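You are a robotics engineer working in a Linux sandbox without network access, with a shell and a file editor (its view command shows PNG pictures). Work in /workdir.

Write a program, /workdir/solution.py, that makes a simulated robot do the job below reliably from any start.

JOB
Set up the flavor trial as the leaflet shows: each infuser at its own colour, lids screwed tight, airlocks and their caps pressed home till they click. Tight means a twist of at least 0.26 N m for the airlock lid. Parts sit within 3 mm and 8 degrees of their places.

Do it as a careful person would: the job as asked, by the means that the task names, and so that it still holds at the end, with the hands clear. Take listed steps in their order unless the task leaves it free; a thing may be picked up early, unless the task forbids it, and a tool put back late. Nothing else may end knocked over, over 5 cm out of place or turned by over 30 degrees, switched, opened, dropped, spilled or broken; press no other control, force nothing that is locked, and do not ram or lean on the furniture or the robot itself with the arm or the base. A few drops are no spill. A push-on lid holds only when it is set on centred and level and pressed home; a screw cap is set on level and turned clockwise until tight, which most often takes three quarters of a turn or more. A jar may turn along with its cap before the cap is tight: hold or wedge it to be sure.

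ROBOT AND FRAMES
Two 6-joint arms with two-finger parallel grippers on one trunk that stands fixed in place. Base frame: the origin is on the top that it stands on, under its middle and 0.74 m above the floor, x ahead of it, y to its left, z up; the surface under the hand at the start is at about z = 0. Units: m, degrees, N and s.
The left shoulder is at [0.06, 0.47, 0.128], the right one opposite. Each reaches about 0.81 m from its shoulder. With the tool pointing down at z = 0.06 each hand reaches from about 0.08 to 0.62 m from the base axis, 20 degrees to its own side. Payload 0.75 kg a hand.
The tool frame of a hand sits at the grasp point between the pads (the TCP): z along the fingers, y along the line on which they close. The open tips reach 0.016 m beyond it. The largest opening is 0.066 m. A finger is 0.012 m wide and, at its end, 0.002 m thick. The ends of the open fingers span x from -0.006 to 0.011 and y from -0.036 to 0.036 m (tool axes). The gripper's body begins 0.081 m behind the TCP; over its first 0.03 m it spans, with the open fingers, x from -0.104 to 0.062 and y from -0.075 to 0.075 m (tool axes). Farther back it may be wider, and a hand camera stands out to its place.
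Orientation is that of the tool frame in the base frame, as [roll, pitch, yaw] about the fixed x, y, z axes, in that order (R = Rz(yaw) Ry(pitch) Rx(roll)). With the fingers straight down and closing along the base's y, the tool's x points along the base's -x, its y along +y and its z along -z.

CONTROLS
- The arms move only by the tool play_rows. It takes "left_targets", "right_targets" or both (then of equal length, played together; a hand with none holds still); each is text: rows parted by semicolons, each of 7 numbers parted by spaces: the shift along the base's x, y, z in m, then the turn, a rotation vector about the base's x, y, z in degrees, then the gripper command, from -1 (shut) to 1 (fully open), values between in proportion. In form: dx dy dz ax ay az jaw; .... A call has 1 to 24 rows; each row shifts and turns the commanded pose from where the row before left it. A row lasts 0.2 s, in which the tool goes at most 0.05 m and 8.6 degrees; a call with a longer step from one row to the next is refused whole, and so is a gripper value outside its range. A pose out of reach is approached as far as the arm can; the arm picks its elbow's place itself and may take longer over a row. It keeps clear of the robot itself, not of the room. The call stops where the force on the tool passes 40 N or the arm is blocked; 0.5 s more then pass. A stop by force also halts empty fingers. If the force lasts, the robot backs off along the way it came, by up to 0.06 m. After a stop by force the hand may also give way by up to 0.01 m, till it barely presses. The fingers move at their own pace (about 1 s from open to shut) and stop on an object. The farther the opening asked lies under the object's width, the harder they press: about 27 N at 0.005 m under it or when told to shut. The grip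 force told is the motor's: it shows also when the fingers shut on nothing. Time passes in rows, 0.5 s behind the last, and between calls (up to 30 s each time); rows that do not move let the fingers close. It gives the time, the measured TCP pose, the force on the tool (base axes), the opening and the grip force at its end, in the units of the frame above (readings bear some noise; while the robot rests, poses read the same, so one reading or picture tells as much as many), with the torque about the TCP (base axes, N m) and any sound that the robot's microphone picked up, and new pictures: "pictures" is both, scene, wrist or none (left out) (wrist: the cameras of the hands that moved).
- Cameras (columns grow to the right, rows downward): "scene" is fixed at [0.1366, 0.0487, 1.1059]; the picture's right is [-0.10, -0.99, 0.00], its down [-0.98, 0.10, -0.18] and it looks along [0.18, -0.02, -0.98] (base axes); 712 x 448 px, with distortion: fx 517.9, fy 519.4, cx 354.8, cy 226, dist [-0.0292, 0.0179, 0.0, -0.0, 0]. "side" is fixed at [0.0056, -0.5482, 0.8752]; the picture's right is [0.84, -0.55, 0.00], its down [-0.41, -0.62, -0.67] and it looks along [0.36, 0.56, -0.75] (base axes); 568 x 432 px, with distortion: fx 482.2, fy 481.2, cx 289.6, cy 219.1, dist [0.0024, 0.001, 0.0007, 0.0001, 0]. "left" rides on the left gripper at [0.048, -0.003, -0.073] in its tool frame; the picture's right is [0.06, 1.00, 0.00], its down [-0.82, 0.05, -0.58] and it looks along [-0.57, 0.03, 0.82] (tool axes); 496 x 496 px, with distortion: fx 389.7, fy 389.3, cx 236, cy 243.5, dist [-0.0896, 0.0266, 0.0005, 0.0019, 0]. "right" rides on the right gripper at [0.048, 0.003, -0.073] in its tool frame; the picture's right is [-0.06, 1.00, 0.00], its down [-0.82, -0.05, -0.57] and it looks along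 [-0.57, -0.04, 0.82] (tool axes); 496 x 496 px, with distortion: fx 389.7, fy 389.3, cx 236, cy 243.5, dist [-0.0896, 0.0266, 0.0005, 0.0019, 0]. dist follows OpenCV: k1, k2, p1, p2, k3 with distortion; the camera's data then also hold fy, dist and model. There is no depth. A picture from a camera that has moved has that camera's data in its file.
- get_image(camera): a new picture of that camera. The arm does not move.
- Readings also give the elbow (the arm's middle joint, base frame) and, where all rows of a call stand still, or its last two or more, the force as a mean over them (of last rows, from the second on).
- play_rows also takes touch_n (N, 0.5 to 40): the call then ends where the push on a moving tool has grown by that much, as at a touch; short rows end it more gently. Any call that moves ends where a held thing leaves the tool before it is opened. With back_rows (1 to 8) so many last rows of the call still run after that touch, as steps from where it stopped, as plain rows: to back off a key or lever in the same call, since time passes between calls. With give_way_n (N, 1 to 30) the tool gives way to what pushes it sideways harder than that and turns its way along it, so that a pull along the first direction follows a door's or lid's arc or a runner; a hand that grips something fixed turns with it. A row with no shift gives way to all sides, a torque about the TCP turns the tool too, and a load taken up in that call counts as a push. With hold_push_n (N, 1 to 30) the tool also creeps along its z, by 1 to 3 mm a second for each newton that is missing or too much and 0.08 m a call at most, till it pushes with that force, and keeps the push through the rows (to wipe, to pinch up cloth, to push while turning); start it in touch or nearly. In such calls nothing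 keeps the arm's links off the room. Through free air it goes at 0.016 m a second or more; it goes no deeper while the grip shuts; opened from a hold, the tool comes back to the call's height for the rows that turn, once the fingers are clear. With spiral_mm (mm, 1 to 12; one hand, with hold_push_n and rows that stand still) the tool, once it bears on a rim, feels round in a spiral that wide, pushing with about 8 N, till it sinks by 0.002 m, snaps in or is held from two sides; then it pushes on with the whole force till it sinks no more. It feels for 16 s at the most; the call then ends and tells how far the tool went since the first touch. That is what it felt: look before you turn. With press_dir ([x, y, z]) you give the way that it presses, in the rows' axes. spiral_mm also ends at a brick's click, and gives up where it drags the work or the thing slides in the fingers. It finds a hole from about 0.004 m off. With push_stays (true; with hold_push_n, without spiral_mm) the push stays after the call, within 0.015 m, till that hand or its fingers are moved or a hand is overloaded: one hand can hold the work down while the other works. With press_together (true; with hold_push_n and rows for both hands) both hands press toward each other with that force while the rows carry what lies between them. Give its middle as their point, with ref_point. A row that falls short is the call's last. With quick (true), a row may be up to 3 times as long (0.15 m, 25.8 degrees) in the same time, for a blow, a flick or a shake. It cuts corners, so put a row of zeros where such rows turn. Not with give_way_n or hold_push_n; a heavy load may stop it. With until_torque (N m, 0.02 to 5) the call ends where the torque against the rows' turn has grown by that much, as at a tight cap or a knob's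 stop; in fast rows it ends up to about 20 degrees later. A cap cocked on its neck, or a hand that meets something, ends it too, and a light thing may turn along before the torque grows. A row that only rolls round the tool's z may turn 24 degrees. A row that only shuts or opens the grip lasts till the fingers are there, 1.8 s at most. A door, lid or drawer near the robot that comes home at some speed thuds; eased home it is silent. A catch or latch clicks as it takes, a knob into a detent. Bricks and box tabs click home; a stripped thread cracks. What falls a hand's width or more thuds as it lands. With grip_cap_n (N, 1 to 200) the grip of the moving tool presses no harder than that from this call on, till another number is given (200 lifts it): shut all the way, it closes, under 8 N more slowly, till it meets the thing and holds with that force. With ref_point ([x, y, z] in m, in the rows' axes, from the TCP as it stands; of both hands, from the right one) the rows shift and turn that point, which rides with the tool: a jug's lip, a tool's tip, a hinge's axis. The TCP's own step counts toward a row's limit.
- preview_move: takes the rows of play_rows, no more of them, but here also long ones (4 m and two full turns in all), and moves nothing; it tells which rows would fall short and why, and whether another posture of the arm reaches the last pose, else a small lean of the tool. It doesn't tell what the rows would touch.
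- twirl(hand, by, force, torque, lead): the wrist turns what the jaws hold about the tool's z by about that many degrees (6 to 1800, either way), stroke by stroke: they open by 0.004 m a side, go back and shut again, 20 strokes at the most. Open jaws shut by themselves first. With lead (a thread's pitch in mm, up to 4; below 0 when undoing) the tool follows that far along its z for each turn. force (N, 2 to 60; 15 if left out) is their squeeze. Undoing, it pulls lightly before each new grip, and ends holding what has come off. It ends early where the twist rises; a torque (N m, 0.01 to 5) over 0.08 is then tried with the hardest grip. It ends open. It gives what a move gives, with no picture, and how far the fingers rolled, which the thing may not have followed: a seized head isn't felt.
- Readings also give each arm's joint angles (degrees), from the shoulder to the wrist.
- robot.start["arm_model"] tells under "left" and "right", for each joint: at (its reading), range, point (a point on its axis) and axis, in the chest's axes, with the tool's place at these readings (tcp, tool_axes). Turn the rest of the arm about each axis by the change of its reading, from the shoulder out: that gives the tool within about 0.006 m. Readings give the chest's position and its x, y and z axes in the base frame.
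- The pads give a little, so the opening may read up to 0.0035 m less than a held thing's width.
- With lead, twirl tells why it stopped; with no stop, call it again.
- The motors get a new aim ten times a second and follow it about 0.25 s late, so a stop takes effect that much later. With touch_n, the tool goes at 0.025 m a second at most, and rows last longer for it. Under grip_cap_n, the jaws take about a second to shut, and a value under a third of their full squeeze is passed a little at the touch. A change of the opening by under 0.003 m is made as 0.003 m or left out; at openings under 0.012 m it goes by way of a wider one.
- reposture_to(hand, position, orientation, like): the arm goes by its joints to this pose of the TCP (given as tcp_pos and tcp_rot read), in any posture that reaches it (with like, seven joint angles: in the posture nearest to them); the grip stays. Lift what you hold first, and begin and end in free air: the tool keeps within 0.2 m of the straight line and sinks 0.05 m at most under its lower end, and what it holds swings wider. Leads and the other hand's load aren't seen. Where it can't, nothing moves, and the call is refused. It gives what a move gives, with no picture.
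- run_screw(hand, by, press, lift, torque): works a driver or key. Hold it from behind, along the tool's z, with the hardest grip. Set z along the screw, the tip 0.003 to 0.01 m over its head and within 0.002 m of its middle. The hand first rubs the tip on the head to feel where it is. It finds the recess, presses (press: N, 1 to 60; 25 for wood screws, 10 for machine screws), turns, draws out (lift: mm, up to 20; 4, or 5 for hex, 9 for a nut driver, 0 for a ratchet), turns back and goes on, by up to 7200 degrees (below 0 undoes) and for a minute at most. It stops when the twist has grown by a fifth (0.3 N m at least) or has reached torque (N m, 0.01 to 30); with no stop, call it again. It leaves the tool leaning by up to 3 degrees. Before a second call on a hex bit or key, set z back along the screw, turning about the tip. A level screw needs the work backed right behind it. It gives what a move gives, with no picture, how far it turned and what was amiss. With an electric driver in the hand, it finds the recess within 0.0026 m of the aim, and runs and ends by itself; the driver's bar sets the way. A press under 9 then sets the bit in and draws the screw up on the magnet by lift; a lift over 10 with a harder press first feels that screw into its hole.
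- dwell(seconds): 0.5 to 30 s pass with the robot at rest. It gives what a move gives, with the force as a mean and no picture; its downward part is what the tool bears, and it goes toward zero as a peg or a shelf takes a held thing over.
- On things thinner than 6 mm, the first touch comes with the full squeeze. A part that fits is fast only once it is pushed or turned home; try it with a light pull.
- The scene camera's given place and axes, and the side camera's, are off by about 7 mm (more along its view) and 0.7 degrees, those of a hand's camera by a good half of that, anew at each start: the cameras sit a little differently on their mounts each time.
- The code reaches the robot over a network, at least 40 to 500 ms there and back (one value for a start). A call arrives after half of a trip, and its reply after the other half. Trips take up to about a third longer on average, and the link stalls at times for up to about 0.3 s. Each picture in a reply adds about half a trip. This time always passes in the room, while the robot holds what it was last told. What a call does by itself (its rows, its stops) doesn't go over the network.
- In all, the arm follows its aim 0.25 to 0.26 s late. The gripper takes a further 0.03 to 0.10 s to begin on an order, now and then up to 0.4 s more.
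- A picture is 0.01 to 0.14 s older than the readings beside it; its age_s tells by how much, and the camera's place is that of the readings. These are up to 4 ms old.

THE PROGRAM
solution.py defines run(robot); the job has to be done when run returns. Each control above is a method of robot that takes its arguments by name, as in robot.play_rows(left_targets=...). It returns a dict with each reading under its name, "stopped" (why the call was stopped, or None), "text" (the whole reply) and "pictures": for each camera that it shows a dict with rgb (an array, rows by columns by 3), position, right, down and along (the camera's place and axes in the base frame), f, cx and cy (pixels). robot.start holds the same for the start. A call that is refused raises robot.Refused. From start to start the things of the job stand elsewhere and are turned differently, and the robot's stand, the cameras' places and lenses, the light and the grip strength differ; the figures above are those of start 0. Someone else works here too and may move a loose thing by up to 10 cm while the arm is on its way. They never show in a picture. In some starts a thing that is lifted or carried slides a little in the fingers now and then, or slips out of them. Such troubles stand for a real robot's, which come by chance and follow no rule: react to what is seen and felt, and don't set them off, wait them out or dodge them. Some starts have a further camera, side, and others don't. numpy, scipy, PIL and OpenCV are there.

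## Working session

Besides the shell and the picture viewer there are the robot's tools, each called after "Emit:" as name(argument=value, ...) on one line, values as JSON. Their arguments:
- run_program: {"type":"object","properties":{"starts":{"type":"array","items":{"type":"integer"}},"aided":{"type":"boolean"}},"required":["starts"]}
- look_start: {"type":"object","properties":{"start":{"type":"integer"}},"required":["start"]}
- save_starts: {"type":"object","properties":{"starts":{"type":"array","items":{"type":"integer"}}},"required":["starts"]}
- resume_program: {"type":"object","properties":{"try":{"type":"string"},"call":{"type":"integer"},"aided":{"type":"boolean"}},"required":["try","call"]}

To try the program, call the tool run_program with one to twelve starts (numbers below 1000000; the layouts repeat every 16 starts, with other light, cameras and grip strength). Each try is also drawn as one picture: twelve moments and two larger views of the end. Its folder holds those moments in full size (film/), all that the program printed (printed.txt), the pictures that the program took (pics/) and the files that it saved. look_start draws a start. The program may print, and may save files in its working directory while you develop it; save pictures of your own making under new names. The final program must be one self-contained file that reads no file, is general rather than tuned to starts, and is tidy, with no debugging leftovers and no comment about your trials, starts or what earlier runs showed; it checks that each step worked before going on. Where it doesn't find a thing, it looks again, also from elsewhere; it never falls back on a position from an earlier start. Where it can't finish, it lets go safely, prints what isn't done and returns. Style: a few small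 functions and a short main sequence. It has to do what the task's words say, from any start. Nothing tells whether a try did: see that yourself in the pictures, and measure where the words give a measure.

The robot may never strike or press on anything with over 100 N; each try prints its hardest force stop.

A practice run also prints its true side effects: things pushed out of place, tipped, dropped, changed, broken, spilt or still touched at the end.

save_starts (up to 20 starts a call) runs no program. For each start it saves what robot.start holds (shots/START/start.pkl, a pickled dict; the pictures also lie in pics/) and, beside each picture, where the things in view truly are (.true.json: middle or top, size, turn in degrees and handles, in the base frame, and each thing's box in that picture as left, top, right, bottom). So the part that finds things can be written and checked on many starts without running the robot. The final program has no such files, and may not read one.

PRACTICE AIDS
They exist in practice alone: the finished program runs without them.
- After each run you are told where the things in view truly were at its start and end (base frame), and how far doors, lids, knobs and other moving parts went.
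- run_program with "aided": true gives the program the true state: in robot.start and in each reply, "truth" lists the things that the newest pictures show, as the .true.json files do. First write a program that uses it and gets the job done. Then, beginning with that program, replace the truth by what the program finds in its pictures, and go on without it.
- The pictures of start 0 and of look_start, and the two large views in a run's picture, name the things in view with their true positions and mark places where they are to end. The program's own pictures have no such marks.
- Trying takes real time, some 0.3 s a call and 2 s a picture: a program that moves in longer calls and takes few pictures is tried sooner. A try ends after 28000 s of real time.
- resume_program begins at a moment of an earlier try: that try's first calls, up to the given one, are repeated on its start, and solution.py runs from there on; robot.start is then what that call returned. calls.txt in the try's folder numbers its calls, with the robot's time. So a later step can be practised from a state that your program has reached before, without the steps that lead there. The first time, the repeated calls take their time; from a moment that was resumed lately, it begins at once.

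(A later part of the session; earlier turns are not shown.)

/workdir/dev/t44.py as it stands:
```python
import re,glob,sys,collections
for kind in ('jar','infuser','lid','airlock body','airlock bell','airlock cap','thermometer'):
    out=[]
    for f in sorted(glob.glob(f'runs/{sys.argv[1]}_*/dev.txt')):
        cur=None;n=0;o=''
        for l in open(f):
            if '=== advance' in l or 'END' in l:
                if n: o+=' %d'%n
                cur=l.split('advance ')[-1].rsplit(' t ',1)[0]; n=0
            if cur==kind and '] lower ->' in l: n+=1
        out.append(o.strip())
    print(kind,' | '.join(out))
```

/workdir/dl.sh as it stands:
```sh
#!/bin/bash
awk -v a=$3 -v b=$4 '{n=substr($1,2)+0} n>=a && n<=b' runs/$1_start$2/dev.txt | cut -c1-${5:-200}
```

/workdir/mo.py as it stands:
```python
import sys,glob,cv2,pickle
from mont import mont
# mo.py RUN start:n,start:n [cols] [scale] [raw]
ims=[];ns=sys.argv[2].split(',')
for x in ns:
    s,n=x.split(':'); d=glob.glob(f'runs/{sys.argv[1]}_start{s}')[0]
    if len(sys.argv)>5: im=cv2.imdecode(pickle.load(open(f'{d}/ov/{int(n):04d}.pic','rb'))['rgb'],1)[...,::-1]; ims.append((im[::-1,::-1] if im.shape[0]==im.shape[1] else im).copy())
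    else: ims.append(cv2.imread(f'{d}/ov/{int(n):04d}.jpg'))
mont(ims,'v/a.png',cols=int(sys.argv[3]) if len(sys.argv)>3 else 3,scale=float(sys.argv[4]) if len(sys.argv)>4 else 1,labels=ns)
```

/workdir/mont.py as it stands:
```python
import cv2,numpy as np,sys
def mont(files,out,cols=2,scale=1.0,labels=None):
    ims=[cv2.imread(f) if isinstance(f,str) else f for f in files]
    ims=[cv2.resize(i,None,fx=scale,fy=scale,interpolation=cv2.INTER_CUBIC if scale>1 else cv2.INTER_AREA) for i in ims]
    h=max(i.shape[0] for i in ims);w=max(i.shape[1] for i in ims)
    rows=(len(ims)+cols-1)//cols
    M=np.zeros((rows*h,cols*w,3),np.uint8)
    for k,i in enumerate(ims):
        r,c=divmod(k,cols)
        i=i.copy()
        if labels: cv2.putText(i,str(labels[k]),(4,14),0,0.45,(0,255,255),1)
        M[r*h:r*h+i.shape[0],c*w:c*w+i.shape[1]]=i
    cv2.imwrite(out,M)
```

Emit:
run_program(starts=[65,67,68,69,71,72,75,77,78,79], aided=true)

```text
start 65: the program ran to its end; ended at 1717 s after 973 calls; force stops 1, the hardest at 43 N; side effects: trial bell is still touched; picture: runs/046_start65/film.png
truly, at the start (base frame, m): jar holder middle [0.315, -0.015, 0.017], turned -86.0 degrees; trial jar middle [0.149, 0.249, 0.048], turned -17.0 degrees; ginger infuser middle [0.465, 0.281, 0.024], turned -133.0 degrees; airlock bell middle [0.337, -0.379, 0.019], turned -133.0 degrees; trial jar middle [0.286, 0.253, 0.048], turned 98.0 degrees; berry infuser middle [0.188, 0.358, 0.024], turned -174.0 degrees; airlock bell middle [0.279, -0.304, 0.019], turned -22.0 degrees; trial jar middle [0.384, 0.24, 0.048], turned -78.0 degrees; mint infuser middle [0.287, 0.351, 0.024], turned -90.0 degrees; airlock bell middle [0.45, -0.264, 0.019],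 turned -107.0 degrees; stick thermometer middle [0.405, -0.1, 0.067], turned -90.0 degrees; airlock lid middle [0.178, -0.232, 0.011], turned 15.0 degrees; airlock body middle [0.476, 0.148, 0.018], turned -61.0 degrees; airlock cap middle [0.112, 0.1, 0.006], turned 139.0 degrees; airlock lid middle [0.305, -0.238, 0.011], turned -90.0 degrees; airlock body middle [0.488, -0.069, 0.018], turned -17.0 degrees
truly, at the end (base frame, m): jar holder middle [0.33, -0.014, 0.017], turned -91.0 degrees; trial jar middle [0.334, 0.009, 0.056], turned -120.0 degrees; ginger infuser middle [0.338, 0.105, 0.083], turned 122.0 degrees; airlock bell middle [0.331, -0.084, 0.154], turned -134.0 degrees; trial jar middle [0.337, 0.104, 0.056], turned -4.0 degrees; berry infuser middle [0.334, 0.009, 0.083], turned 164.0 degrees; airlock bell middle [0.333, 0.01, 0.154], turned -141.0 degrees; trial jar middle [0.332, -0.086, 0.056], turned -3.0 degrees; mint infuser middle [0.332, -0.086, 0.083], turned -64.0 degrees; airlock bell middle [0.238, 0.645, 0.313], turned 85.0 degrees; stick thermometer middle [0.402, -0.103, 0.067], turned -93.0 degrees; airlock lid middle [0.334, 0.009, 0.103], turned -175.0 degrees; airlock body middle [0.337, 0.104, 0.136], turned 37.0 degrees; airlock cap middle [0.112, 0.1, 0.006], turned 139.0 degrees; airlock lid middle [0.332, -0.086, 0.103], turned -9.0 degrees; airlock body middle [0.334, 0.009, 0.136], turned -160.0 degrees
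Trying again: the right hand has met something
Trying again: the airlock body is not seen in its place
Trying again: the right hand has met something
Trying again: the airlock body is not seen in its place
Trying again: the airlock body is not seen in its place
Trying again: the airlock body is not seen in its place
Trying again: the airlock body is not seen in its place
Trying again: the airlock body is not seen in its place
Trying again: the airlock body is not seen in its place
Not done: airlock cap, airlock cap, airlock cap, airlock bell, thermometer

start 67: the program ran to its end; ended at 1517 s after 1043 calls; force stops 0; side effects: none; picture: runs/046_start67/film.png
truly, at the start (base frame, m): jar holder middle [0.277, 0.012, 0.017], turned 89.0 degrees; trial jar middle [0.188, 0.253, 0.048], turned -95.0 degrees; ginger infuser middle [0.391, 0.359, 0.024], turned -97.0 degrees; airlock bell middle [0.202, -0.12, 0.019], turned -112.0 degrees; trial jar middle [0.567, 0.199, 0.048], turned 136.0 degrees; berry infuser middle [0.202, 0.359, 0.024], turned 80.0 degrees; airlock bell middle [0.384, -0.335, 0.019], turned -156.0 degrees; trial jar middle [0.387, 0.192, 0.048], turned 56.0 degrees; mint infuser middle [0.293, 0.265, 0.024], turned -116.0 degrees; airlock bell middle [0.503, -0.072, 0.019], turned -129.0 degrees; stick thermometer middle [0.388, -0.083, 0.067], turned -101.0 degrees; airlock lid middle [0.178, -0.302, 0.011], turned 70.0 degrees; airlock body middle [0.477, 0.243, 0.018], turned -176.0 degrees; airlock cap middle [0.124, 0.043, 0.006], turned -60.0 degrees; airlock lid middle [0.285, -0.235, 0.011], turned -41.0 degrees; airlock body middle [0.137, 0.146, 0.018], turned 102.0 degrees
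truly, at the end (base frame, m): jar holder middle [0.276, 0.014, 0.017], turned 88.0 degrees; trial jar middle [0.274, 0.085, 0.056], turned 151.0 degrees; ginger infuser middle [0.269, -0.105, 0.083], turned -79.0 degrees; airlock bell middle [0.273, -0.01, 0.154], turned -106.0 degrees; trial jar middle [0.271, -0.009, 0.056], turned 53.0 degrees; berry infuser middle [0.271, -0.009, 0.083], turned 76.0 degrees; airlock bell middle [0.267, -0.106, 0.154], turned -153.0 degrees; trial jar middle [0.269, -0.104, 0.056], turned 153.0 degrees; mint infuser middle [0.275, 0.086, 0.082], turned 138.0 degrees; airlock bell middle [0.274, 0.087, 0.154], turned -90.0 degrees; stick thermometer middle [0.276, 0.153, 0.072], turned -93.0 degrees; airlock lid middle [0.269, -0.104, 0.103], turned 150.0 degrees; airlock body middle [0.274, 0.085, 0.136], turned -141.0 degrees; airlock cap middle [0.274, 0.085, 0.173], turned -58.0 degrees; airlock lid middle [0.271, -0.009, 0.103], turned 51.0 degrees; airlock body middle [0.271, -0.009, 0.136], turned 170.0 degrees
Trying again: the jar's place is out of reach
The flavor trial is set up.

start 68: the program ran to its end; ended at 1258 s after 810 calls; force stops 0; side effects: none; picture: runs/046_start68/film.png
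truly, at the start (base frame, m): jar holder middle [0.361, 0.053, 0.017], turned -85.0 degrees; trial jar middle [0.124, -0.035, 0.048], turned 73.0 degrees; ginger infuser middle [0.538, 0.287, 0.024], turned 89.0 degrees; airlock bell middle [0.209, -0.098, 0.019], turned -151.0 degrees; trial jar middle [0.299, 0.294, 0.048], turned 162.0 degrees; berry infuser middle [0.196, 0.317, 0.024], turned -60.0 degrees; airlock bell middle [0.125, -0.253, 0.019], turned -154.0 degrees; trial jar middle [0.127, 0.122, 0.048], turned 58.0 degrees; mint infuser middle [0.414, 0.287, 0.024], turned 7.0 degrees; airlock bell middle [0.172, -0.164, 0.019], turned 46.0 degrees; stick thermometer middle [0.455, -0.05, 0.067], turned -90.0 degrees; airlock lid middle [0.267, -0.17, 0.011], turned -94.0 degrees; airlock body middle [0.267, 0.414, 0.018], turned -79.0 degrees; airlock cap middle [0.219, 0.128, 0.006], turned 114.0 degrees; airlock lid middle [0.356, -0.209, 0.011], turned -103.0 degrees; airlock body middle [0.534, -0.072, 0.018], turned 155.0 degrees
truly, at the end (base frame, m): jar holder middle [0.359, 0.051, 0.017], turned -86.0 degrees; trial jar middle [0.369, -0.02, 0.056], turned 91.0 degrees; ginger infuser middle [0.354, 0.168, 0.083], turned -16.0 degrees; airlock bell middle [0.209, -0.098, 0.019], turned -151.0 degrees; trial jar middle [0.354, 0.169, 0.056], turned 56.0 degrees; berry infuser middle [0.361, 0.075, 0.082], turned 174.0 degrees; airlock bell middle [0.125, -0.253, 0.019], turned -154.0 degrees; trial jar middle [0.361, 0.074, 0.056], turned -54.0 degrees; mint infuser middle [0.369, -0.02, 0.083], turned 46.0 degrees; airlock bell middle [0.172, -0.164, 0.019], turned 46.0 degrees; stick thermometer middle [0.455, -0.05, 0.067], turned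 -90.0 degrees; airlock lid middle [0.354, 0.169, 0.103], turned -25.0 degrees; airlock body middle [0.354, 0.169, 0.136], turned 73.0 degrees; airlock cap middle [0.219, 0.128, 0.006], turned 114.0 degrees; airlock lid middle [0.369, -0.02, 0.103], turned -11.0 degrees; airlock body middle [0.369, -0.02, 0.137], turned 147.0 degrees
^^^
  File "solution.py", line 1354, in persist
    return step(bench, *details)
  File "solution.py", line 1482, in g
    try: f(bench, *a)
         ~^^^^^^^^^^^
  File "solution.py", line 1324, in advance
    return FASTENINGS[kind](bench, part)
           ~~~~~~~~~~~~~~~~^^^^^^^^^^^^^
  File "solution.py", line 1430, in g
    r = f(*a, **k)
  File "solution.py", line 1271, in press_home
    arm, pose = stand_over(bench, part, grasp, opening)
                ~~~~~~~~~~^^^^^^^^^^^^^^^^^^^^^^^^^^^^^
  File "solution.py", line 1222, in stand_over
    bench.travel(arm, arm.raised(place @ spin(turn) @ grasp, place[2, 3] + part.kind.height + 0.04))
                                         ~~~~^^^^^^
  File "solution.py", line 46, in spin
    c, s = np.cos(a), np.sin(a)
           ~~~~~~^^^
TypeError: loop of ufunc does not support argument 0 of type NoneType which has no callable cos method

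start 69: the program ran to its end; ended at 1817 s after 1108 calls; force stops 0; side effects: none; picture: runs/046_start69/film.png
truly, at the start (base frame, m): jar holder middle [0.325, 0.024, 0.017], turned -95.0 degrees; trial jar middle [0.281, 0.271, 0.048], turned 16.0 degrees; ginger infuser middle [0.51, 0.406, 0.024], turned -179.0 degrees; airlock bell middle [0.582, -0.334, 0.019], turned 178.0 degrees; trial jar middle [0.064, 0.26, 0.048], turned -54.0 degrees; berry infuser middle [0.175, 0.33, 0.024], turned -79.0 degrees; airlock bell middle [0.29, -0.35, 0.019], turned -145.0 degrees; trial jar middle [0.172, 0.245, 0.048], turned -88.0 degrees; mint infuser middle [0.49, 0.281, 0.024], turned 171.0 degrees; airlock bell middle [0.44, -0.107, 0.019], turned -106.0 degrees; stick thermometer middle [0.42, -0.047, 0.067], turned -94.0 degrees; airlock lid middle [0.281, -0.204, 0.011], turned -94.0 degrees; airlock body middle [0.512, 0.01, 0.018], turned 40.0 degrees; airlock cap middle [0.221, 0.11, 0.006], turned 168.0 degrees; airlock lid middle [0.365, -0.192, 0.011], turned -86.0 degrees; airlock body middle [0.533, 0.186, 0.018], turned -136.0 degrees
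truly, at the end (base frame, m): jar holder middle [0.324, 0.024, 0.017], turned -95.0 degrees; trial jar middle [0.338, 0.141, 0.056], turned -98.0 degrees; ginger infuser middle [0.338, 0.141, 0.083], turned 63.0 degrees; airlock bell middle [0.582, -0.334, 0.019], turned 178.0 degrees; trial jar middle [0.33, 0.046, 0.056], turned -160.0 degrees; berry infuser middle [0.33, 0.046, 0.082], turned -122.0 degrees; airlock bell middle [0.29, -0.35, 0.019], turned -145.0 degrees; trial jar middle [0.321, -0.048, 0.056], turned -9.0 degrees; mint infuser middle [0.321, -0.048, 0.082], turned 146.0 degrees; airlock bell middle [0.44, -0.107, 0.019], turned -106.0 degrees; stick thermometer middle [0.42, -0.047, 0.067], turned -94.0 degrees; airlock lid middle [0.33, 0.046, 0.103], turned -32.0 degrees; airlock body middle [0.104, 0.142, 0.018], turned -91.0 degrees; airlock cap middle [0.221, 0.11, 0.006], turned 168.0 degrees; airlock lid middle [0.338, 0.141, 0.103], turned -58.0 degrees; airlock body middle [0.338, 0.141, 0.136], turned -151.0 degrees
Trying again: the lid does not go in
Trying again: the lid is not where it was
Trying again: the infuser is not seen in its place
Trying again: the infuser is not seen in its place
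Trying again: the infuser is not seen in its place
Trying again: the infuser is not seen in its place
Trying again: the lid is not where it was
Trying again: the airlock body has moved
Trying again: the airlock body has moved

start 71: the program ran to its end; ended at 1543 s after 1042 calls; force stops 0; side effects: none; picture: runs/046_start71/film.png
truly, at the start (base frame, m): jar holder middle [0.335, 0.007, 0.017], turned -90.0 degrees; trial jar middle [0.076, 0.213, 0.048], turned -156.0 degrees; ginger infuser middle [0.483, 0.378, 0.024], turned 29.0 degrees; airlock bell middle [0.465, -0.34, 0.019], turned -33.0 degrees; trial jar middle [0.227, 0.419, 0.048], turned 15.0 degrees; berry infuser middle [0.138, 0.306, 0.024], turned -101.0 degrees; airlock bell middle [0.412, -0.284, 0.019], turned -67.0 degrees; trial jar middle [0.48, 0.156, 0.048], turned -66.0 degrees; mint infuser middle [0.268, 0.33, 0.024], turned 93.0 degrees; airlock bell middle [0.154, -0.116, 0.019], turned -102.0 degrees; stick thermometer middle [0.473, -0.107, 0.067], turned -89.0 degrees; airlock lid middle [0.204, -0.222, 0.011], turned -111.0 degrees; airlock body middle [0.418, -0.029, 0.026], turned 25.0 degrees; airlock cap middle [0.238, 0.262, 0.006], turned 163.0 degrees; airlock lid middle [0.34, -0.24, 0.011], turned 48.0 degrees; airlock body middle [0.368, 0.278, 0.018], turned -144.0 degrees
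truly, at the end (base frame, m): jar holder middle [0.333, 0.005, 0.017], turned -90.0 degrees; trial jar middle [0.338, 0.027, 0.056], turned 115.0 degrees; ginger infuser middle [0.337, 0.123, 0.083], turned -81.0 degrees; trial jar middle [0.337, 0.123, 0.056], turned -90.0 degrees; berry infuser middle [0.337, 0.028, 0.083], turned -78.0 degrees; airlock bell middle [0.335, 0.122, 0.154], turned 125.0 degrees; trial jar middle [0.337, -0.067, 0.056], turned 175.0 degrees; mint infuser middle [0.338, -0.066, 0.083], turned 137.0 degrees; airlock bell middle [0.336, 0.026, 0.154], turned -84.0 degrees; stick thermometer middle [0.337, -0.134, 0.072], turned -77.0 degrees; airlock lid middle [0.338, 0.027, 0.103], turned -28.0 degrees; airlock body middle [0.337, -0.067, 0.136], turned -41.0 degrees; airlock cap middle [0.337, 0.123, 0.173], turned 162.0 degrees; airlock lid middle [0.337, -0.067, 0.103], turned 129.0 degrees; airlock body middle [0.338, 0.027, 0.136], turned 94.0 degrees; airlock cap middle [0.338, 0.027, 0.173], turned 167.0 degrees
Trying again: the airlock body is not where it was
Trying again: the airlock body is not where it was
Trying again: the right hand has met something
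Trying again: it found no way there; nothing moved
The flavor trial is set up.

start 72: the program ran to its end; ended at 1656 s after 937 calls; force stops 0; side effects: none; picture: runs/046_start72/film.png
truly, at the start (base frame, m): jar holder middle [0.32, 0.016, 0.017], turned -91.0 degrees; trial jar middle [0.36, 0.405, 0.048], turned -80.0 degrees; ginger infuser middle [0.504, 0.378, 0.024], turned -116.0 degrees; airlock bell middle [0.115, -0.104, 0.019], turned 174.0 degrees; trial jar middle [0.596, 0.239, 0.048], turned -110.0 degrees; berry infuser middle [0.269, 0.269, 0.024], turned 80.0 degrees; airlock bell middle [0.465, -0.159, 0.019], turned 108.0 degrees; trial jar middle [0.113, 0.28, 0.048], turned -108.0 degrees; mint infuser middle [0.391, 0.295, 0.024], turned 65.0 degrees; airlock bell middle [0.518, 0.095, 0.019], turned 99.0 degrees; stick thermometer middle [0.45, -0.062, 0.067], turned -77.0 degrees; airlock lid middle [0.201, -0.196, 0.011], turned -3.0 degrees; airlock body middle [0.511, 0.162, 0.018], turned 24.0 degrees; airlock cap middle [0.1, 0.064, 0.006], turned 164.0 degrees; airlock lid middle [0.286, -0.258, 0.011], turned -90.0 degrees; airlock body middle [0.48, 0.221, 0.018], turned 66.0 degrees
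truly, at the end (base frame, m): jar holder middle [0.319, 0.015, 0.017], turned -91.0 degrees; trial jar middle [0.325, 0.132, 0.056], turned 174.0 degrees; ginger infuser middle [0.325, 0.133, 0.083], turned 156.0 degrees; airlock bell middle [0.321, 0.039, 0.154], turned 178.0 degrees; trial jar middle [0.321, -0.057, 0.056], turned 118.0 degrees; berry infuser middle [0.323, 0.039, 0.083], turned -23.0 degrees; airlock bell middle [0.319, -0.058, 0.154], turned 80.0 degrees; trial jar middle [0.323, 0.038, 0.056], turned 148.0 degrees; mint infuser middle [0.321, -0.057, 0.082], turned 76.0 degrees; airlock bell middle [0.323, 0.132, 0.154], turned 101.0 degrees; stick thermometer middle [0.32, -0.124, 0.072], turned -75.0 degrees; airlock lid middle [0.325, 0.132, 0.103], turned 67.0 degrees; airlock body middle [0.321, -0.057, 0.136], turned 136.0 degrees; airlock cap middle [0.323, 0.038, 0.173], turned -92.0 degrees; airlock lid middle [0.323, 0.038, 0.103], turned -19.0 degrees; airlock body middle [0.325, 0.132, 0.136], turned 40.0 degrees
The flavor trial is set up.

start 75: the program ran to its end; ended at 1585 s after 837 calls; force stops 8, the hardest at 49 N; side effects: none; picture: runs/046_start75/film.png
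truly, at the start (base frame, m): jar holder middle [0.28, -0.01, 0.017], turned -90.0 degrees; trial jar middle [0.189, -0.09, 0.048], turned -112.0 degrees; ginger infuser middle [0.523, 0.257, 0.024], turned -47.0 degrees; airlock bell middle [0.178, -0.182, 0.019], turned -142.0 degrees; trial jar middle [0.37, 0.31, 0.048], turned -4.0 degrees; berry infuser middle [0.139, 0.33, 0.024], turned 22.0 degrees; airlock bell middle [0.355, -0.137, 0.019], turned 59.0 degrees; trial jar middle [0.385, 0.194, 0.048], turned -32.0 degrees; mint infuser middle [0.294, 0.24, 0.024], turned -154.0 degrees; airlock bell middle [0.469, -0.085, 0.019], turned -45.0 degrees; stick thermometer middle [0.405, -0.1, 0.067], turned -90.0 degrees; airlock lid middle [0.075, -0.164, 0.011], turned 87.0 degrees; airlock body middle [0.362, 0.031, 0.018], turned 162.0 degrees; airlock cap middle [0.136, 0.121, 0.006], turned -71.0 degrees; airlock lid middle [0.17, -0.262, 0.011], turned 118.0 degrees; airlock body middle [0.464, 0.109, 0.018], turned -151.0 degrees
truly, at the end (base frame, m): jar holder middle [0.278, -0.012, 0.017], turned -90.0 degrees; trial jar middle [0.282, -0.084, 0.056], turned 152.0 degrees; ginger infuser middle [0.282, 0.106, 0.083], turned -137.0 degrees; airlock bell middle [0.178, -0.182, 0.019], turned -142.0 degrees; trial jar middle [0.282, 0.106, 0.056], turned -91.0 degrees; berry infuser middle [0.282, 0.012, 0.082], turned 48.0 degrees; airlock bell middle [0.351, -0.14, 0.019], turned 57.0 degrees; trial jar middle [0.283, 0.011, 0.056], turned -119.0 degrees; mint infuser middle [0.282, -0.084, 0.082], turned 167.0 degrees; airlock bell middle [0.469, -0.085, 0.019], turned -45.0 degrees; stick thermometer middle [0.405, -0.1, 0.067], turned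 -90.0 degrees; airlock lid middle [0.282, 0.106, 0.103], turned 175.0 degrees; airlock body middle [0.091, 0.215, 0.018], turned 120.0 degrees; airlock cap middle [0.136, 0.121, 0.006], turned -71.0 degrees; airlock lid middle [0.283, 0.011, 0.103], turned -35.0 degrees; airlock body middle [0.362, -0.099, 0.018], turned -174.0 degrees
Trying again: the infuser is not where it was
Trying again: the airlock body did not click
Trying again: the airlock body did not click
Trying again: the airlock body did not click
Trying again: the airlock body did not click
Trying again: the airlock body did not click
Trying again: the airlock body did not click
Trying again: the airlock body did not click
Trying again: the airlock body did not click
Not done: airlock cap, airlock cap, airlock cap, airlock body, airlock body, airlock body, airlock bell, airlock bell, airlock bell, thermometer

start 77: the program ran to its end; ended at 1494 s after 817 calls; force stops 0; side effects: none; picture: runs/046_start77/film.png
truly, at the start (base frame, m): jar holder middle [0.356, 0.0, 0.017], turned -89.0 degrees; trial jar middle [0.182, 0.176, 0.048], turned -23.0 degrees; ginger infuser middle [0.584, 0.287, 0.024], turned 57.0 degrees; airlock bell middle [0.23, -0.206, 0.019], turned -86.0 degrees; trial jar middle [0.243, -0.087, 0.048], turned 104.0 degrees; berry infuser middle [0.26, 0.296, 0.024], turned 88.0 degrees; airlock bell middle [0.452, -0.348, 0.019], turned -50.0 degrees; trial jar middle [0.521, 0.183, 0.048], turned 6.0 degrees; mint infuser middle [0.351, 0.237, 0.024], turned 171.0 degrees; airlock bell middle [0.341, -0.341, 0.019], turned 31.0 degrees; stick thermometer middle [0.455, -0.1, 0.067], turned -90.0 degrees; airlock lid middle [0.093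, -0.22, 0.011], turned 82.0 degrees; airlock body middle [0.507, -0.16, 0.018], turned 125.0 degrees; airlock cap middle [0.254, 0.054, 0.006], turned -72.0 degrees; airlock lid middle [0.348, -0.266, 0.011], turned -165.0 degrees; airlock body middle [0.527, 0.063, 0.018], turned -131.0 degrees
truly, at the end (base frame, m): jar holder middle [0.355, -0.002, 0.017], turned -89.0 degrees; trial jar middle [0.357, 0.117, 0.056], turned -128.0 degrees; ginger infuser middle [0.356, 0.117, 0.083], turned -35.0 degrees; airlock bell middle [0.355, 0.116, 0.154], turned -90.0 degrees; trial jar middle [0.36, -0.074, 0.056], turned 113.0 degrees; berry infuser middle [0.359, 0.021, 0.083], turned 75.0 degrees; airlock bell middle [0.357, -0.075, 0.154], turned 124.0 degrees; trial jar middle [0.358, 0.021, 0.056], turned -146.0 degrees; mint infuser middle [0.359, -0.075, 0.083], turned -175.0 degrees; airlock bell middle [0.357, 0.023, 0.154], turned -95.0 degrees; stick thermometer middle [0.455, -0.1, 0.067], turned -90.0 degrees; airlock lid middle [0.357, 0.117, 0.103], turned 154.0 degrees; airlock body middle [0.36, -0.074, 0.136], turned 169.0 degrees; airlock cap middle [0.254, 0.054, 0.006], turned -72.0 degrees; airlock lid middle [0.36, -0.074, 0.103], turned 20.0 degrees; airlock body middle [0.358, 0.021, 0.136], turned -161.0 degrees
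Trying again: the jar is not where it was
^^^
  File "solution.py", line 1354, in persist
    return step(bench, *details)
  File "solution.py", line 1482, in g
    try: f(bench, *a)
         ~^^^^^^^^^^^
  File "solution.py", line 1324, in advance
    return FASTENINGS[kind](bench, part)
           ~~~~~~~~~~~~~~~~^^^^^^^^^^^^^
  File "solution.py", line 1430, in g
    r = f(*a, **k)
  File "solution.py", line 1271, in press_home
    arm, pose = stand_over(bench, part, grasp, opening)
                ~~~~~~~~~~^^^^^^^^^^^^^^^^^^^^^^^^^^^^^
  File "solution.py", line 1222, in stand_over
    bench.travel(arm, arm.raised(place @ spin(turn) @ grasp, place[2, 3] + part.kind.height + 0.04))
                                         ~~~~^^^^^^
  File "solution.py", line 46, in spin
    c, s = np.cos(a), np.sin(a)
           ~~~~~~^^^
TypeError: loop of ufunc does not support argument 0 of type NoneType which has no callable cos method

start 78: the program ran to its end; ended at 1231 s after 719 calls; force stops 0; side effects: none; picture: runs/046_start78/film.png
truly, at the start (base frame, m): jar holder middle [0.341, 0.06, 0.017], turned -92.0 degrees; trial jar middle [0.109, 0.22, 0.048], turned -16.0 degrees; ginger infuser middle [0.434, 0.269, 0.024], turned 5.0 degrees; airlock bell middle [0.13, -0.222, 0.019], turned -30.0 degrees; trial jar middle [0.101, 0.307, 0.048], turned 180.0 degrees; berry infuser middle [0.332, 0.399, 0.024], turned -88.0 degrees; airlock bell middle [0.44, -0.284, 0.019], turned 2.0 degrees; trial jar middle [0.245, 0.26, 0.048], turned -163.0 degrees; mint infuser middle [0.507, 0.436, 0.024], turned -145.0 degrees; airlock bell middle [0.19, -0.225, 0.019], turned 66.0 degrees; stick thermometer middle [0.426, -0.034, 0.067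], turned -90.0 degrees; airlock lid middle [0.259, -0.167, 0.011], turned -47.0 degrees; airlock body middle [0.501, -0.006, 0.018], turned -20.0 degrees; airlock cap middle [0.235, 0.179, 0.006], turned 43.0 degrees; airlock lid middle [0.367, -0.161, 0.011], turned -97.0 degrees; airlock body middle [0.523, 0.141, 0.018], turned -33.0 degrees
truly, at the end (base frame, m): jar holder middle [0.341, 0.058, 0.017], turned -93.0 degrees; trial jar middle [0.341, -0.014, 0.056], turned 59.0 degrees; ginger infuser middle [0.35, 0.176, 0.083], turned -85.0 degrees; airlock bell middle [0.13, -0.222, 0.019], turned -30.0 degrees; trial jar middle [0.35, 0.176, 0.056], turned 86.0 degrees; berry infuser middle [0.346, 0.08, 0.082], turned 150.0 degrees; airlock bell middle [0.44, -0.284, 0.019], turned 2.0 degrees; trial jar middle [0.346, 0.081, 0.056], turned 79.0 degrees; mint infuser middle [0.341, -0.014, 0.082], turned 129.0 degrees; airlock bell middle [0.19, -0.225, 0.019], turned 66.0 degrees; stick thermometer middle [0.426, -0.034, 0.067], turned -90.0 degrees; airlock lid middle [0.341, -0.014, 0.103], turned 32.0 degrees; airlock body middle [0.501, -0.006, 0.018], turned -20.0 degrees; airlock cap middle [0.235, 0.179, 0.006], turned 43.0 degrees; airlock lid middle [0.346, 0.081, 0.103], turned -34.0 degrees; airlock body middle [0.35, 0.176, 0.136], turned -121.0 degrees
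Trying again: the airlock body is not where it was
Trying again: the airlock body is not where it was
Trying again: the airlock body is not where it was
Trying again: the airlock body is not where it was
Trying again: the airlock body is not where it was
Trying again: the airlock body is not where it was
Trying again: the airlock body is not where it was
Trying again: the airlock body is not where it was
Not done: airlock cap, airlock cap, airlock cap, airlock body, airlock body, airlock bell, airlock bell, airlock bell, thermometer

start 79: the program ran to its end; ended at 1577 s after 1044 calls; force stops 0; side effects: none; picture: runs/046_start79/film.png
truly, at the start (base frame, m): jar holder middle [0.268, -0.022, 0.017], turned -92.0 degrees; trial jar middle [0.272, 0.34, 0.048], turned -156.0 degrees; ginger infuser middle [0.391, 0.349, 0.024], turned -97.0 degrees; airlock bell middle [0.346, -0.046, 0.019], turned -67.0 degrees; trial jar middle [0.548, 0.278, 0.048], turned 148.0 degrees; berry infuser middle [0.163, 0.237, 0.024], turned -20.0 degrees; airlock bell middle [0.354, -0.166, 0.019], turned 173.0 degrees; trial jar middle [0.372, 0.202, 0.048], turned -80.0 degrees; mint infuser middle [0.294, 0.205, 0.024], turned 171.0 degrees; airlock bell middle [0.025, -0.25, 0.019], turned 52.0 degrees; stick thermometer middle [0.405, -0.1, 0.067], turned -90.0 degrees; airlock lid middle [0.195, -0.234, 0.011], turned -92.0 degrees; airlock body middle [0.496, 0.025, 0.018], turned -151.0 degrees; airlock cap middle [0.153, 0.072, 0.006], turned -59.0 degrees; airlock lid middle [0.306, -0.295, 0.011], turned 127.0 degrees; airlock body middle [0.356, 0.081, 0.018], turned -161.0 degrees
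truly, at the end (base frame, m): jar holder middle [0.267, -0.024, 0.017], turned -92.0 degrees; trial jar middle [0.275, 0.094, 0.056], turned 111.0 degrees; airlock bell middle [0.274, 0.092, 0.154], turned -67.0 degrees; trial jar middle [0.271, -0.001, 0.056], turned 55.0 degrees; berry infuser middle [0.272, -0.002, 0.083], turned -111.0 degrees; airlock bell middle [0.271, -0.002, 0.154], turned 165.0 degrees; trial jar middle [0.267, -0.096, 0.056], turned -57.0 degrees; mint infuser middle [0.268, -0.096, 0.083], turned 137.0 degrees; airlock bell middle [0.265, -0.097, 0.154], turned 69.0 degrees; stick thermometer middle [0.265, -0.163, 0.072], turned 137.0 degrees; airlock lid middle [0.275, 0.094, 0.103], turned 8.0 degrees; airlock body middle [0.267, -0.096, 0.136], turned 66.0 degrees; airlock cap middle [0.275, 0.094, 0.173], turned -58.0 degrees; airlock lid middle [0.267, -0.096, 0.103], turned -162.0 degrees; airlock body middle [0.271, -0.001, 0.136], turned -171.0 degrees; airlock cap middle [0.271, -0.001, 0.173], turned -64.0 degrees
Trying again: the lid did not stay in its place
Trying again: the airlock body has moved
Trying again: the airlock body has moved
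The flavor trial is set up.
```

```bash
cd /workdir; python3 dev/t44.py 046; for s in 65 67 68 69 71 75 77 78 79; do echo "== $s"; grep -h "MISHAP\|STOPPED" runs/046_start$s/dev.txt | cut -c1-110 | head -12; done
```

```text
jar 1 1 3 | 5 1 1 | 1 1 1 | 1 1 1 | 1 1 1 | 1 1 2 | 1 1 1 | 1 1 1 | 1 1 2 | 1 1 2
infuser 1 1 1 | 1 1 1 | 1 1 1 | 1 1 1 | 1 1 1 | 1 1 1 | 1 1 1 | 1 1 1 | 1 1 1 | 1 1 1
lid 1 1 1 | 1 1 1 | 1 1 1 | 1 1 18 1 | 1 1 1 | 1 1 1 | 1 1 2 | 1 3 1 | 1 1 1 | 1 1 1 1
airlock body 1 1 1 | 1 1 1 | 1 13 1 | 1 1 | 1 1 3 | 1 1 1 | 3 | 1 1 1 | 1 | 1 1 1
airlock bell 1 1 | 1 1 1 |  |  | 1 1 1 | 1 1 1 |  | 1 1 1 |  | 1 1 1
airlock cap  | 1 1 1 |  |  | 2 1 1 | 1 1 1 |  | 1 |  | 1 1 1
thermometer  | 2 |  |  | 1 | 1 |  |  |  | 2
== 65
[678] !!! MISHAP the right hand has met something
[803] !!! MISHAP the airlock body is not seen in its place
[808]    STOPPED stopped in row 13 (right hand): the force on the tool passed its limit at 43 N (the readings 
[808] !!! MISHAP the right hand has met something
[835] !!! MISHAP the airlock body is not seen in its place
[862] !!! MISHAP the airlock body is not seen in its place
[888] !!! MISHAP the airlock body is not seen in its place
[915] !!! MISHAP the airlock body is not seen in its place
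[943] !!! MISHAP the airlock body is not seen in its place
[970] !!! MISHAP the airlock body is not seen in its place
== 67
[218] !!! MISHAP the jar's place is out of reach
== 68
== 69
[660] !!! MISHAP the lid does not go in
[683] !!! MISHAP the lid is not where it was
[725] !!! MISHAP the infuser is not seen in its place
[756] !!! MISHAP the infuser is not seen in its place
[787] !!! MISHAP the infuser is not seen in its place
[818] !!! MISHAP the infuser is not seen in its place
[837] !!! MISHAP the lid is not where it was
[968] !!! MISHAP the airlock body has moved
[1073] !!! MISHAP the airlock body has moved
[1108] !!! MISHAP the airlock body has moved
== 71
[566] !!! MISHAP the airlock body is not where it was
[579] !!! MISHAP the airlock body is not where it was
[798] !!! MISHAP the right hand has met something
[811] !!! MISHAP it found no way there; nothing moved
== 75
[241] !!! MISHAP the infuser is not where it was
[657]    STOPPED stopped in row 2 (left hand): the force on the tool passed its limit at 42 N (the readings ar
[659] !!! MISHAP the airlock body did not click
[684]    STOPPED stopped in row 2 (left hand): the force on the tool passed its limit at 44 N (the readings ar
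[686] !!! MISHAP the airlock body did not click
[708]    STOPPED stopped in row 2 (left hand): the force on the tool passed its limit at 46 N (the readings ar
[710] !!! MISHAP the airlock body did not click
[733]    STOPPED stopped in row 2 (left hand): the force on the tool passed its limit at 42 N (the readings ar
[735] !!! MISHAP the airlock body did not click
[757]    STOPPED stopped in row 2 (left hand): the force on the tool passed its limit at 44 N (the readings ar
[759] !!! MISHAP the airlock body did not click
[783]    STOPPED stopped in row 2 (left hand): the force on the tool passed its limit at 49 N (the readings ar
== 77
[76] !!! MISHAP the jar is not where it was
== 78
[618] !!! MISHAP the airlock body is not where it was
[632] !!! MISHAP the airlock body is not where it was
[646] !!! MISHAP the airlock body is not where it was
[660] !!! MISHAP the airlock body is not where it was
[674] !!! MISHAP the airlock body is not where it was
[688] !!! MISHAP the airlock body is not where it was
[702] !!! MISHAP the airlock body is not where it was
[716] !!! MISHAP the airlock body is not where it was
== 79
[313] !!! MISHAP the lid did not stay in its place
[649] !!! MISHAP the airlock body has moved
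[724] !!! MISHAP the airlock body has moved
```

```bash
cd /workdir && ./dl.sh 046 75 595 690 210 | grep -v twist
```

```text
[596]   fit examine body 0.56/1.00 moved [1.8 7.  4.1] tilt 89.2 | err [10.8  4.   2.5] tilt 90
[596]   fit refine rack 0.67/0.70 moved [ 4.9  5.3 -0.3] tilt 0.0
[600]   fit examine body 0.56/1.00 moved [ 0.2  0.1 -0.2] tilt 89.5 | err [10.9  4.1  2.3] tilt 90
[600]   fit refine rack 0.68/0.61 moved [1.8 2.2 0.1] tilt 0.0
[601] reach_in -> [ 1.7 -0.9  0.8] F [-8.6  5.   3. ] Mz -0.05 w 50.4 g 0
[602] pick_up -> airlock body left slot 1 tilt -42 head -75 open 51 cost 1.5 turn True at [474.9 113.1  20.3] F [-7.5  3.6  2. ] Mz -0.04 w 34.4 g 18 grasp off [3.  0.  5.5]
[606]   fit see_held body 0.50/0.93 moved [ 1.8 -1.2 -3.8] tilt 1.9 | err [6.3 0.2 0.6] tilt 1
[606]   fit see_place holder 0.58/0.16 moved [-2.6  0.3  0.3] tilt 0.0 | err [6.6 0.2 0.3] tilt 0
[606]   fit see_place lid 0.77/1.00 moved [-1.   0.6  0.1] tilt 0.3 | err [6.2 0.9 0.4] tilt 0
[612] lower -> None s(0.3,1.0,1.1) s(0.3,0.1,-1.2) 116(-0.9,0.3,-1.6|6) 112(-0.8,-1.0,1.8|8) 108(-0.3,-1.8,4.9|9)
[613]   fit see_held body 0.41/0.94 moved [-0.3 -0.2  0.1] tilt 1.7 | err [ 6.3 -0.7  0. ] tilt 5
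[615]   fit see_held body 0.40/0.91 moved [ 1.4 -0.9  1.1] tilt 0.9 | err [ 8.2 -1.6  0.7] tilt 7
[623] lower -> None s(1.4,-0.9,0.0) s(-1.1,0.2,0.4) s(-0.0,1.0,2.3) s(1.3,-0.2,2.0) 116(0.4,-0.3,-0.6|4) 112(0.8,-1.0,2.8|5) 108(1.2,-1.9,5.9|9)
[624]   fit see_held body 0.36/0.91 moved [ 0.5 -1.1 -0.9] tilt 1.8 | err [ 8.6 -2.8  0.1] tilt 10
[626]   fit see_held body 0.37/0.91 moved [ 0.7 -1.2 -1.3] tilt 1.2 | err [ 9.2 -3.2 -0.5] tilt 12
[636] lower -> None s(1.7,-0.4,0.3) s(-0.7,0.3,0.1) s(0.1,-0.2,1.8) s(0.0,-0.2,0.9) 116(-0.7,1.0,-1.6|4) 112(-0.9,-0.2,-2.6|4) 108(-0.8,-0.6,-0.2|6) 105(-0.5,-0.8,2.8|7) 102(0.2,-2.3,5.8|9)
[637]   fit see_held body 0.32/0.94 moved [ 0.4 -0.4 -0.1] tilt 1.8 | err [10.1 -4.9 -1.4] tilt 16
[639]    HEARD ['heard: thud, thud']
[641]   fit check_seat body 0.33/1.00 moved [ 0.5 -0.3  0.5] tilt 1.4
[641] === advance airlock body t 1211
[641] press_home airlock body slot 1
[644]   fit check_seat body 0.28/1.00 moved [ 1.2 -1.7  0.1] tilt 1.9
[651]    press None [-0.3 -1.  -1.8] F [  9.2 -16.2   4.3] Mz -0.03 w 0.0 g 9
[652]    press 8 [ -1.5   0.8 -13.9] F [-0.7  2.8  1.4] Mz -0.07 w 0.0 g 9
[653]    press 13 [ -2.1   1.3 -32. ] F [0.1 0.7 2.4] Mz -0.09 w 0.0 g 9
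[654]    press 18 [ -3.4   2.9 -55.4] F [ 4.2 -5.9 10.4] Mz -0.07 w 0.0 g 9
[655]    press 23 [ -3.3   2.9 -55.4] F [ 1.4 -2.9 34.8] Mz -0.01 w 0.0 g 9
[656]    press 28 [ -3.3   3.  -55.5] F [-1.4  3.5 33.9] Mz -0.07 w 0.0 g 9
[657]    STOPPED stopped in row 2 (left hand): the force on the tool passed its limit at 42 N (the readings are from after the stop); the commanded pose is now the mea
[657]    press 33 [ -3.4   2.6 -55.1] F [ 1.4 -2.4  1.6] Mz 0.01 w 0.0 g 0
[658]    press 33 [ -3.6   2.4 -55.1] F [ 0.9 -3.1  0.7] Mz 0.00 w 0.0 g 0
[659]    press 33 [ -3.5   1.3 -26. ] F [-4.4  9.3 -3.8] Mz -0.10 w 0.0 g 0
[659] !!! MISHAP the airlock body did not click
[659] === recover
[666]   fit check_holder holder 0.60/0.47 moved [-0.2 -1.7 -0.5] tilt 0.0 | err [ 6.4 -1.5 -0.5] tilt 0
[666] spot -> holder 0.43 [284. -12.]
[666]   fit check_holder holder 0.47/1.00 moved [ 0.1 -0.6 -0.9] tilt 0.0 | err [ 6.1 -1.6 -0.9] tilt 0
[666] === advance airlock body t 1259
[666] press_home airlock body slot 1
[670]   fit check_seat body 0.33/1.00 moved [ 0.6 -4.1 -0.6] tilt 2.0
[677]    press None [-0.3 -1.9 -0.3] F [  9.3 -17.3   4.7] Mz -0.03 w 0.0 g 0
[678]    press 8 [ -1.9  -0.6 -11.1] F [-0.7  2.3  2. ] Mz -0.13 w 0.0 g 0
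[679]    press 13 [ -2.2  -0.3 -28.6] F [ 1.3 -0.6  2.5] Mz -0.08 w 0.0 g 0
[680]    press 18 [ -2.7   0.9 -53.2] F [ 0.9 -1.   2.7] Mz -0.05 w 0.0 g 0
[681]    press 23 [ -3.2   0.6 -54.3] F [-1.5  4.  29.7] Mz -0.01 w 0.0 g 2
[682]    press 28 [ -3.    0.6 -54.3] F [ 1.3 -0.7 35.8] Mz 0.02 w 0.0 g 3
[683]    press 33 [ -2.9   0.6 -54.3] F [-5.5 11.9 36.7] Mz 0.01 w 0.0 g 3
[684]    STOPPED stopped in row 2 (left hand): the force on the tool passed its limit at 44 N (the readings are from after the stop); the commanded pose is now the mea
[684]    press 38 [ -3.    0.5 -54.3] F [ 1.2 -0.4  1.3] Mz 0.04 w 0.0 g 0
[685]    press 38 [ -3.    0.5 -54.2] F [ 0.7 -0.6  0.7] Mz 0.03 w 0.0 g 0
[686]    press 38 [ -2.6   1.  -30.5] F [-3.2  6.  -3.9] Mz -0.04 w 0.0 g 0
[686] !!! MISHAP the airlock body did not click
[686] === recover
```

```bash
cd /workdir && grep -h "   press\|HEARD.*snap" runs/046_start7[129]/dev.txt | cut -c1-120 | head -50
```

```text
[627]    press None [-0.3  0.5 -0.3] F [ 12.  -17.2   5.7] Mz -0.07 w 0.0 g 13
[628]    press 8 [-0.2  0.1 -0.8] F [ 3.3 -2.1 13.2] Mz -0.12 w 0.0 g 13
[629]    press 13 [-0.5  0.3 -0.9] F [ 3.1 -2.9 18.2] Mz -0.16 w 0.0 g 13
[630]    press 18 [-0.7  0.4 -1.1] F [-2.2  3.7 18.3] Mz -0.12 w 0.0 g 12
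[631]    HEARD ['heard: snap']
[631]    press 23 [-0.4  0.6 -2.1] F [-5.5  9.  20.8] Mz 0.04 w 0.0 g 13
[632]    press 23 [ 0.1 -0.6 -1.7] F [ 2.6 -3.2 -2.4] Mz -0.09 w 0.0 g 12
[633]    press 23 [-0.9 -0.4 26.8] F [-8.4 15.3 -8. ] Mz -0.07 w 0.0 g 12
[670]    press None [-0.2 -0.5  1.3] F [ 1.5 -1.2  3.3] Mz -0.11 w 0.0 g 10
[671]    press 8 [-0.5 -0.3  0.1] F [ 1.3  0.1 12.4] Mz -0.08 w 0.0 g 10
[672]    press 13 [-0.3 -0.6  0. ] F [ 2.9 -1.8 19.8] Mz -0.10 w 0.0 g 10
[673]    HEARD ['heard: snap']
[673]    press 18 [-0.4 -0.6 -1.2] F [-2.1  3.2 20.1] Mz -0.05 w 0.0 g 10
[674]    press 18 [-1.1 -0.2 -0. ] F [-0.9  3.3 -4.3] Mz -0.10 w 0.0 g 10
[675]    press 18 [-1.7 -0.1 26.7] F [-3.4  5.6 -4.6] Mz -0.10 w 0.0 g 10
[743]    press None [-0.7 -0.3 -0.4] F [ 8.  12.3  4.2] Mz 0.06 w 0.0 g 3
[744]    press 8 [-0.8  0.4 -1.2] F [ 3.8  4.7 15.4] Mz 0.07 w 0.0 g 3
[745]    press 13 [-0.7  0.4 -1.4] F [ 3.   2.6 19.4] Mz 0.09 w 0.0 g 3
[746]    HEARD ['heard: snap']
[746]    press 18 [-1.   0.2 -2.6] F [ 3.5  4.  23.2] Mz 0.03 w 0.0 g 3
[747]    press 18 [-0.2  1.1 -1.6] F [6.1 7.6 0.6] Mz 0.05 w 0.0 g 3
[748]    press 18 [-1.5  0.7 26.7] F [ -6.8 -11.7  -4.9] Mz 0.04 w 0.0 g 3
[918]    press None [-0.9  0.3  1. ] F [ 10.9 -15.7   4.7] Mz -0.11 w 11.8 g 0
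[919]    press 8 [-1.   0.3  0.8] F [-4.9  9.7  5. ] Mz -0.09 w 11.8 g 0
[920]    HEARD ['heard: snap']
[920]    press 13 [-1.2  0.8 -0.2] F [-5.1  8.5  9.9] Mz -0.09 w 11.8 g 0
[921]    press 13 [-1.4 -0.4  0.3] F [  9.6 -13.6   3.5] Mz -0.11 w 11.8 g 0
[922]    press 13 [-2.4  0.3 22.8] F [-8.1 15.2 -7.6] Mz -0.10 w 11.8 g 0
[957]    press None [-1.  -0.5  1.6] F [ 1.1 -1.9  3.6] Mz -0.09 w 12.0 g 0
[958]    press 8 [-0.8  0.   0.9] F [ 0.4  1.6 10.9] Mz -0.15 w 12.0 g 1
[959]    HEARD ['heard: snap']
[959]    press 13 [-0.9 -0.4 -0.2] F [ 4.2 -2.3 19.6] Mz -0.04 w 12.0 g 0
[960]    press 13 [-0.8 -0.5 -0. ] F [-1.3  2.4 -4.7] Mz -0.10 w 12.0 g 0
[961]    press 13 [-1.1 -0.6 20.8] F [-1.   2.9 -5.1] Mz -0.10 w 12.0 g 0
[1002]    press None [0.  0.6 2.5] F [ 7.  10.3  4.1] Mz 0.10 w 11.8 g 0
[1003]    press 8 [-0.6  0.5 -0.2] F [-0.2 -0.7  6.1] Mz -0.11 w 11.8 g 0
[1004]    HEARD ['heard: snap']
[1004]    press 13 [ 0.1  0.8 -1.4] F [-1.6 -3.4 12.1] Mz -0.01 w 11.8 g 0
[1005]    press 13 [-0.3  1.6  3.5] F [-1.3 -3.2 -2.9] Mz 0.10 w 11.8 g 0
[1006]    press 13 [-0.5  3.  25.6] F [ -7.4 -12.4  -4.7] Mz 0.08 w 11.8 g 0
[573]    press None [-0.5  0.9 -0.2] F [ 8.5 12.9  4.8] Mz 0.04 w 0.0 g 17
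[574]    press 8 [-0.8  1.1 -0.6] F [ 1.6  2.4 11. ] Mz 0.02 w 0.0 g 17
[575]    press 13 [-0.8  1.2 -0.7] F [ 2.9  4.9 19. ] Mz 0.08 w 0.0 g 17
[576]    HEARD ['heard: snap']
[576]    press 18 [-0.9  1.4 -1.9] F [ 4.6  2.9 20.9] Mz 0.04 w 0.0 g 17
[577]    press 18 [-0.9  1.7 -1.2] F [ 4.3  5.1 -2.2] Mz 0.10 w 0.0 g 17
[578]    press 18 [-2.3  0.9 27.2] F [ -6.3 -13.1  -5.8] Mz 0.10 w 0.0 g 16
[622]    press None [-1.2 -0.6  0.1] F [ 10.2 -15.    4.7] Mz -0.04 w 0.0 g 10
[623]    press 8 [-1.8 -0.3 -0.4] F [-0.4  0.5  9.9] Mz -0.05 w 0.0 g 10
[624]    press 13 [-1.6 -0.7 -0.6] F [ 3.3 -5.4 19.7] Mz -0.06 w 0.0 g 10
```

```bash
cd /workdir && python3 mo.py 046 75:606,75:615,75:626,75:637,75:641,75:670 3 0.9
```

```text
(no output)
```

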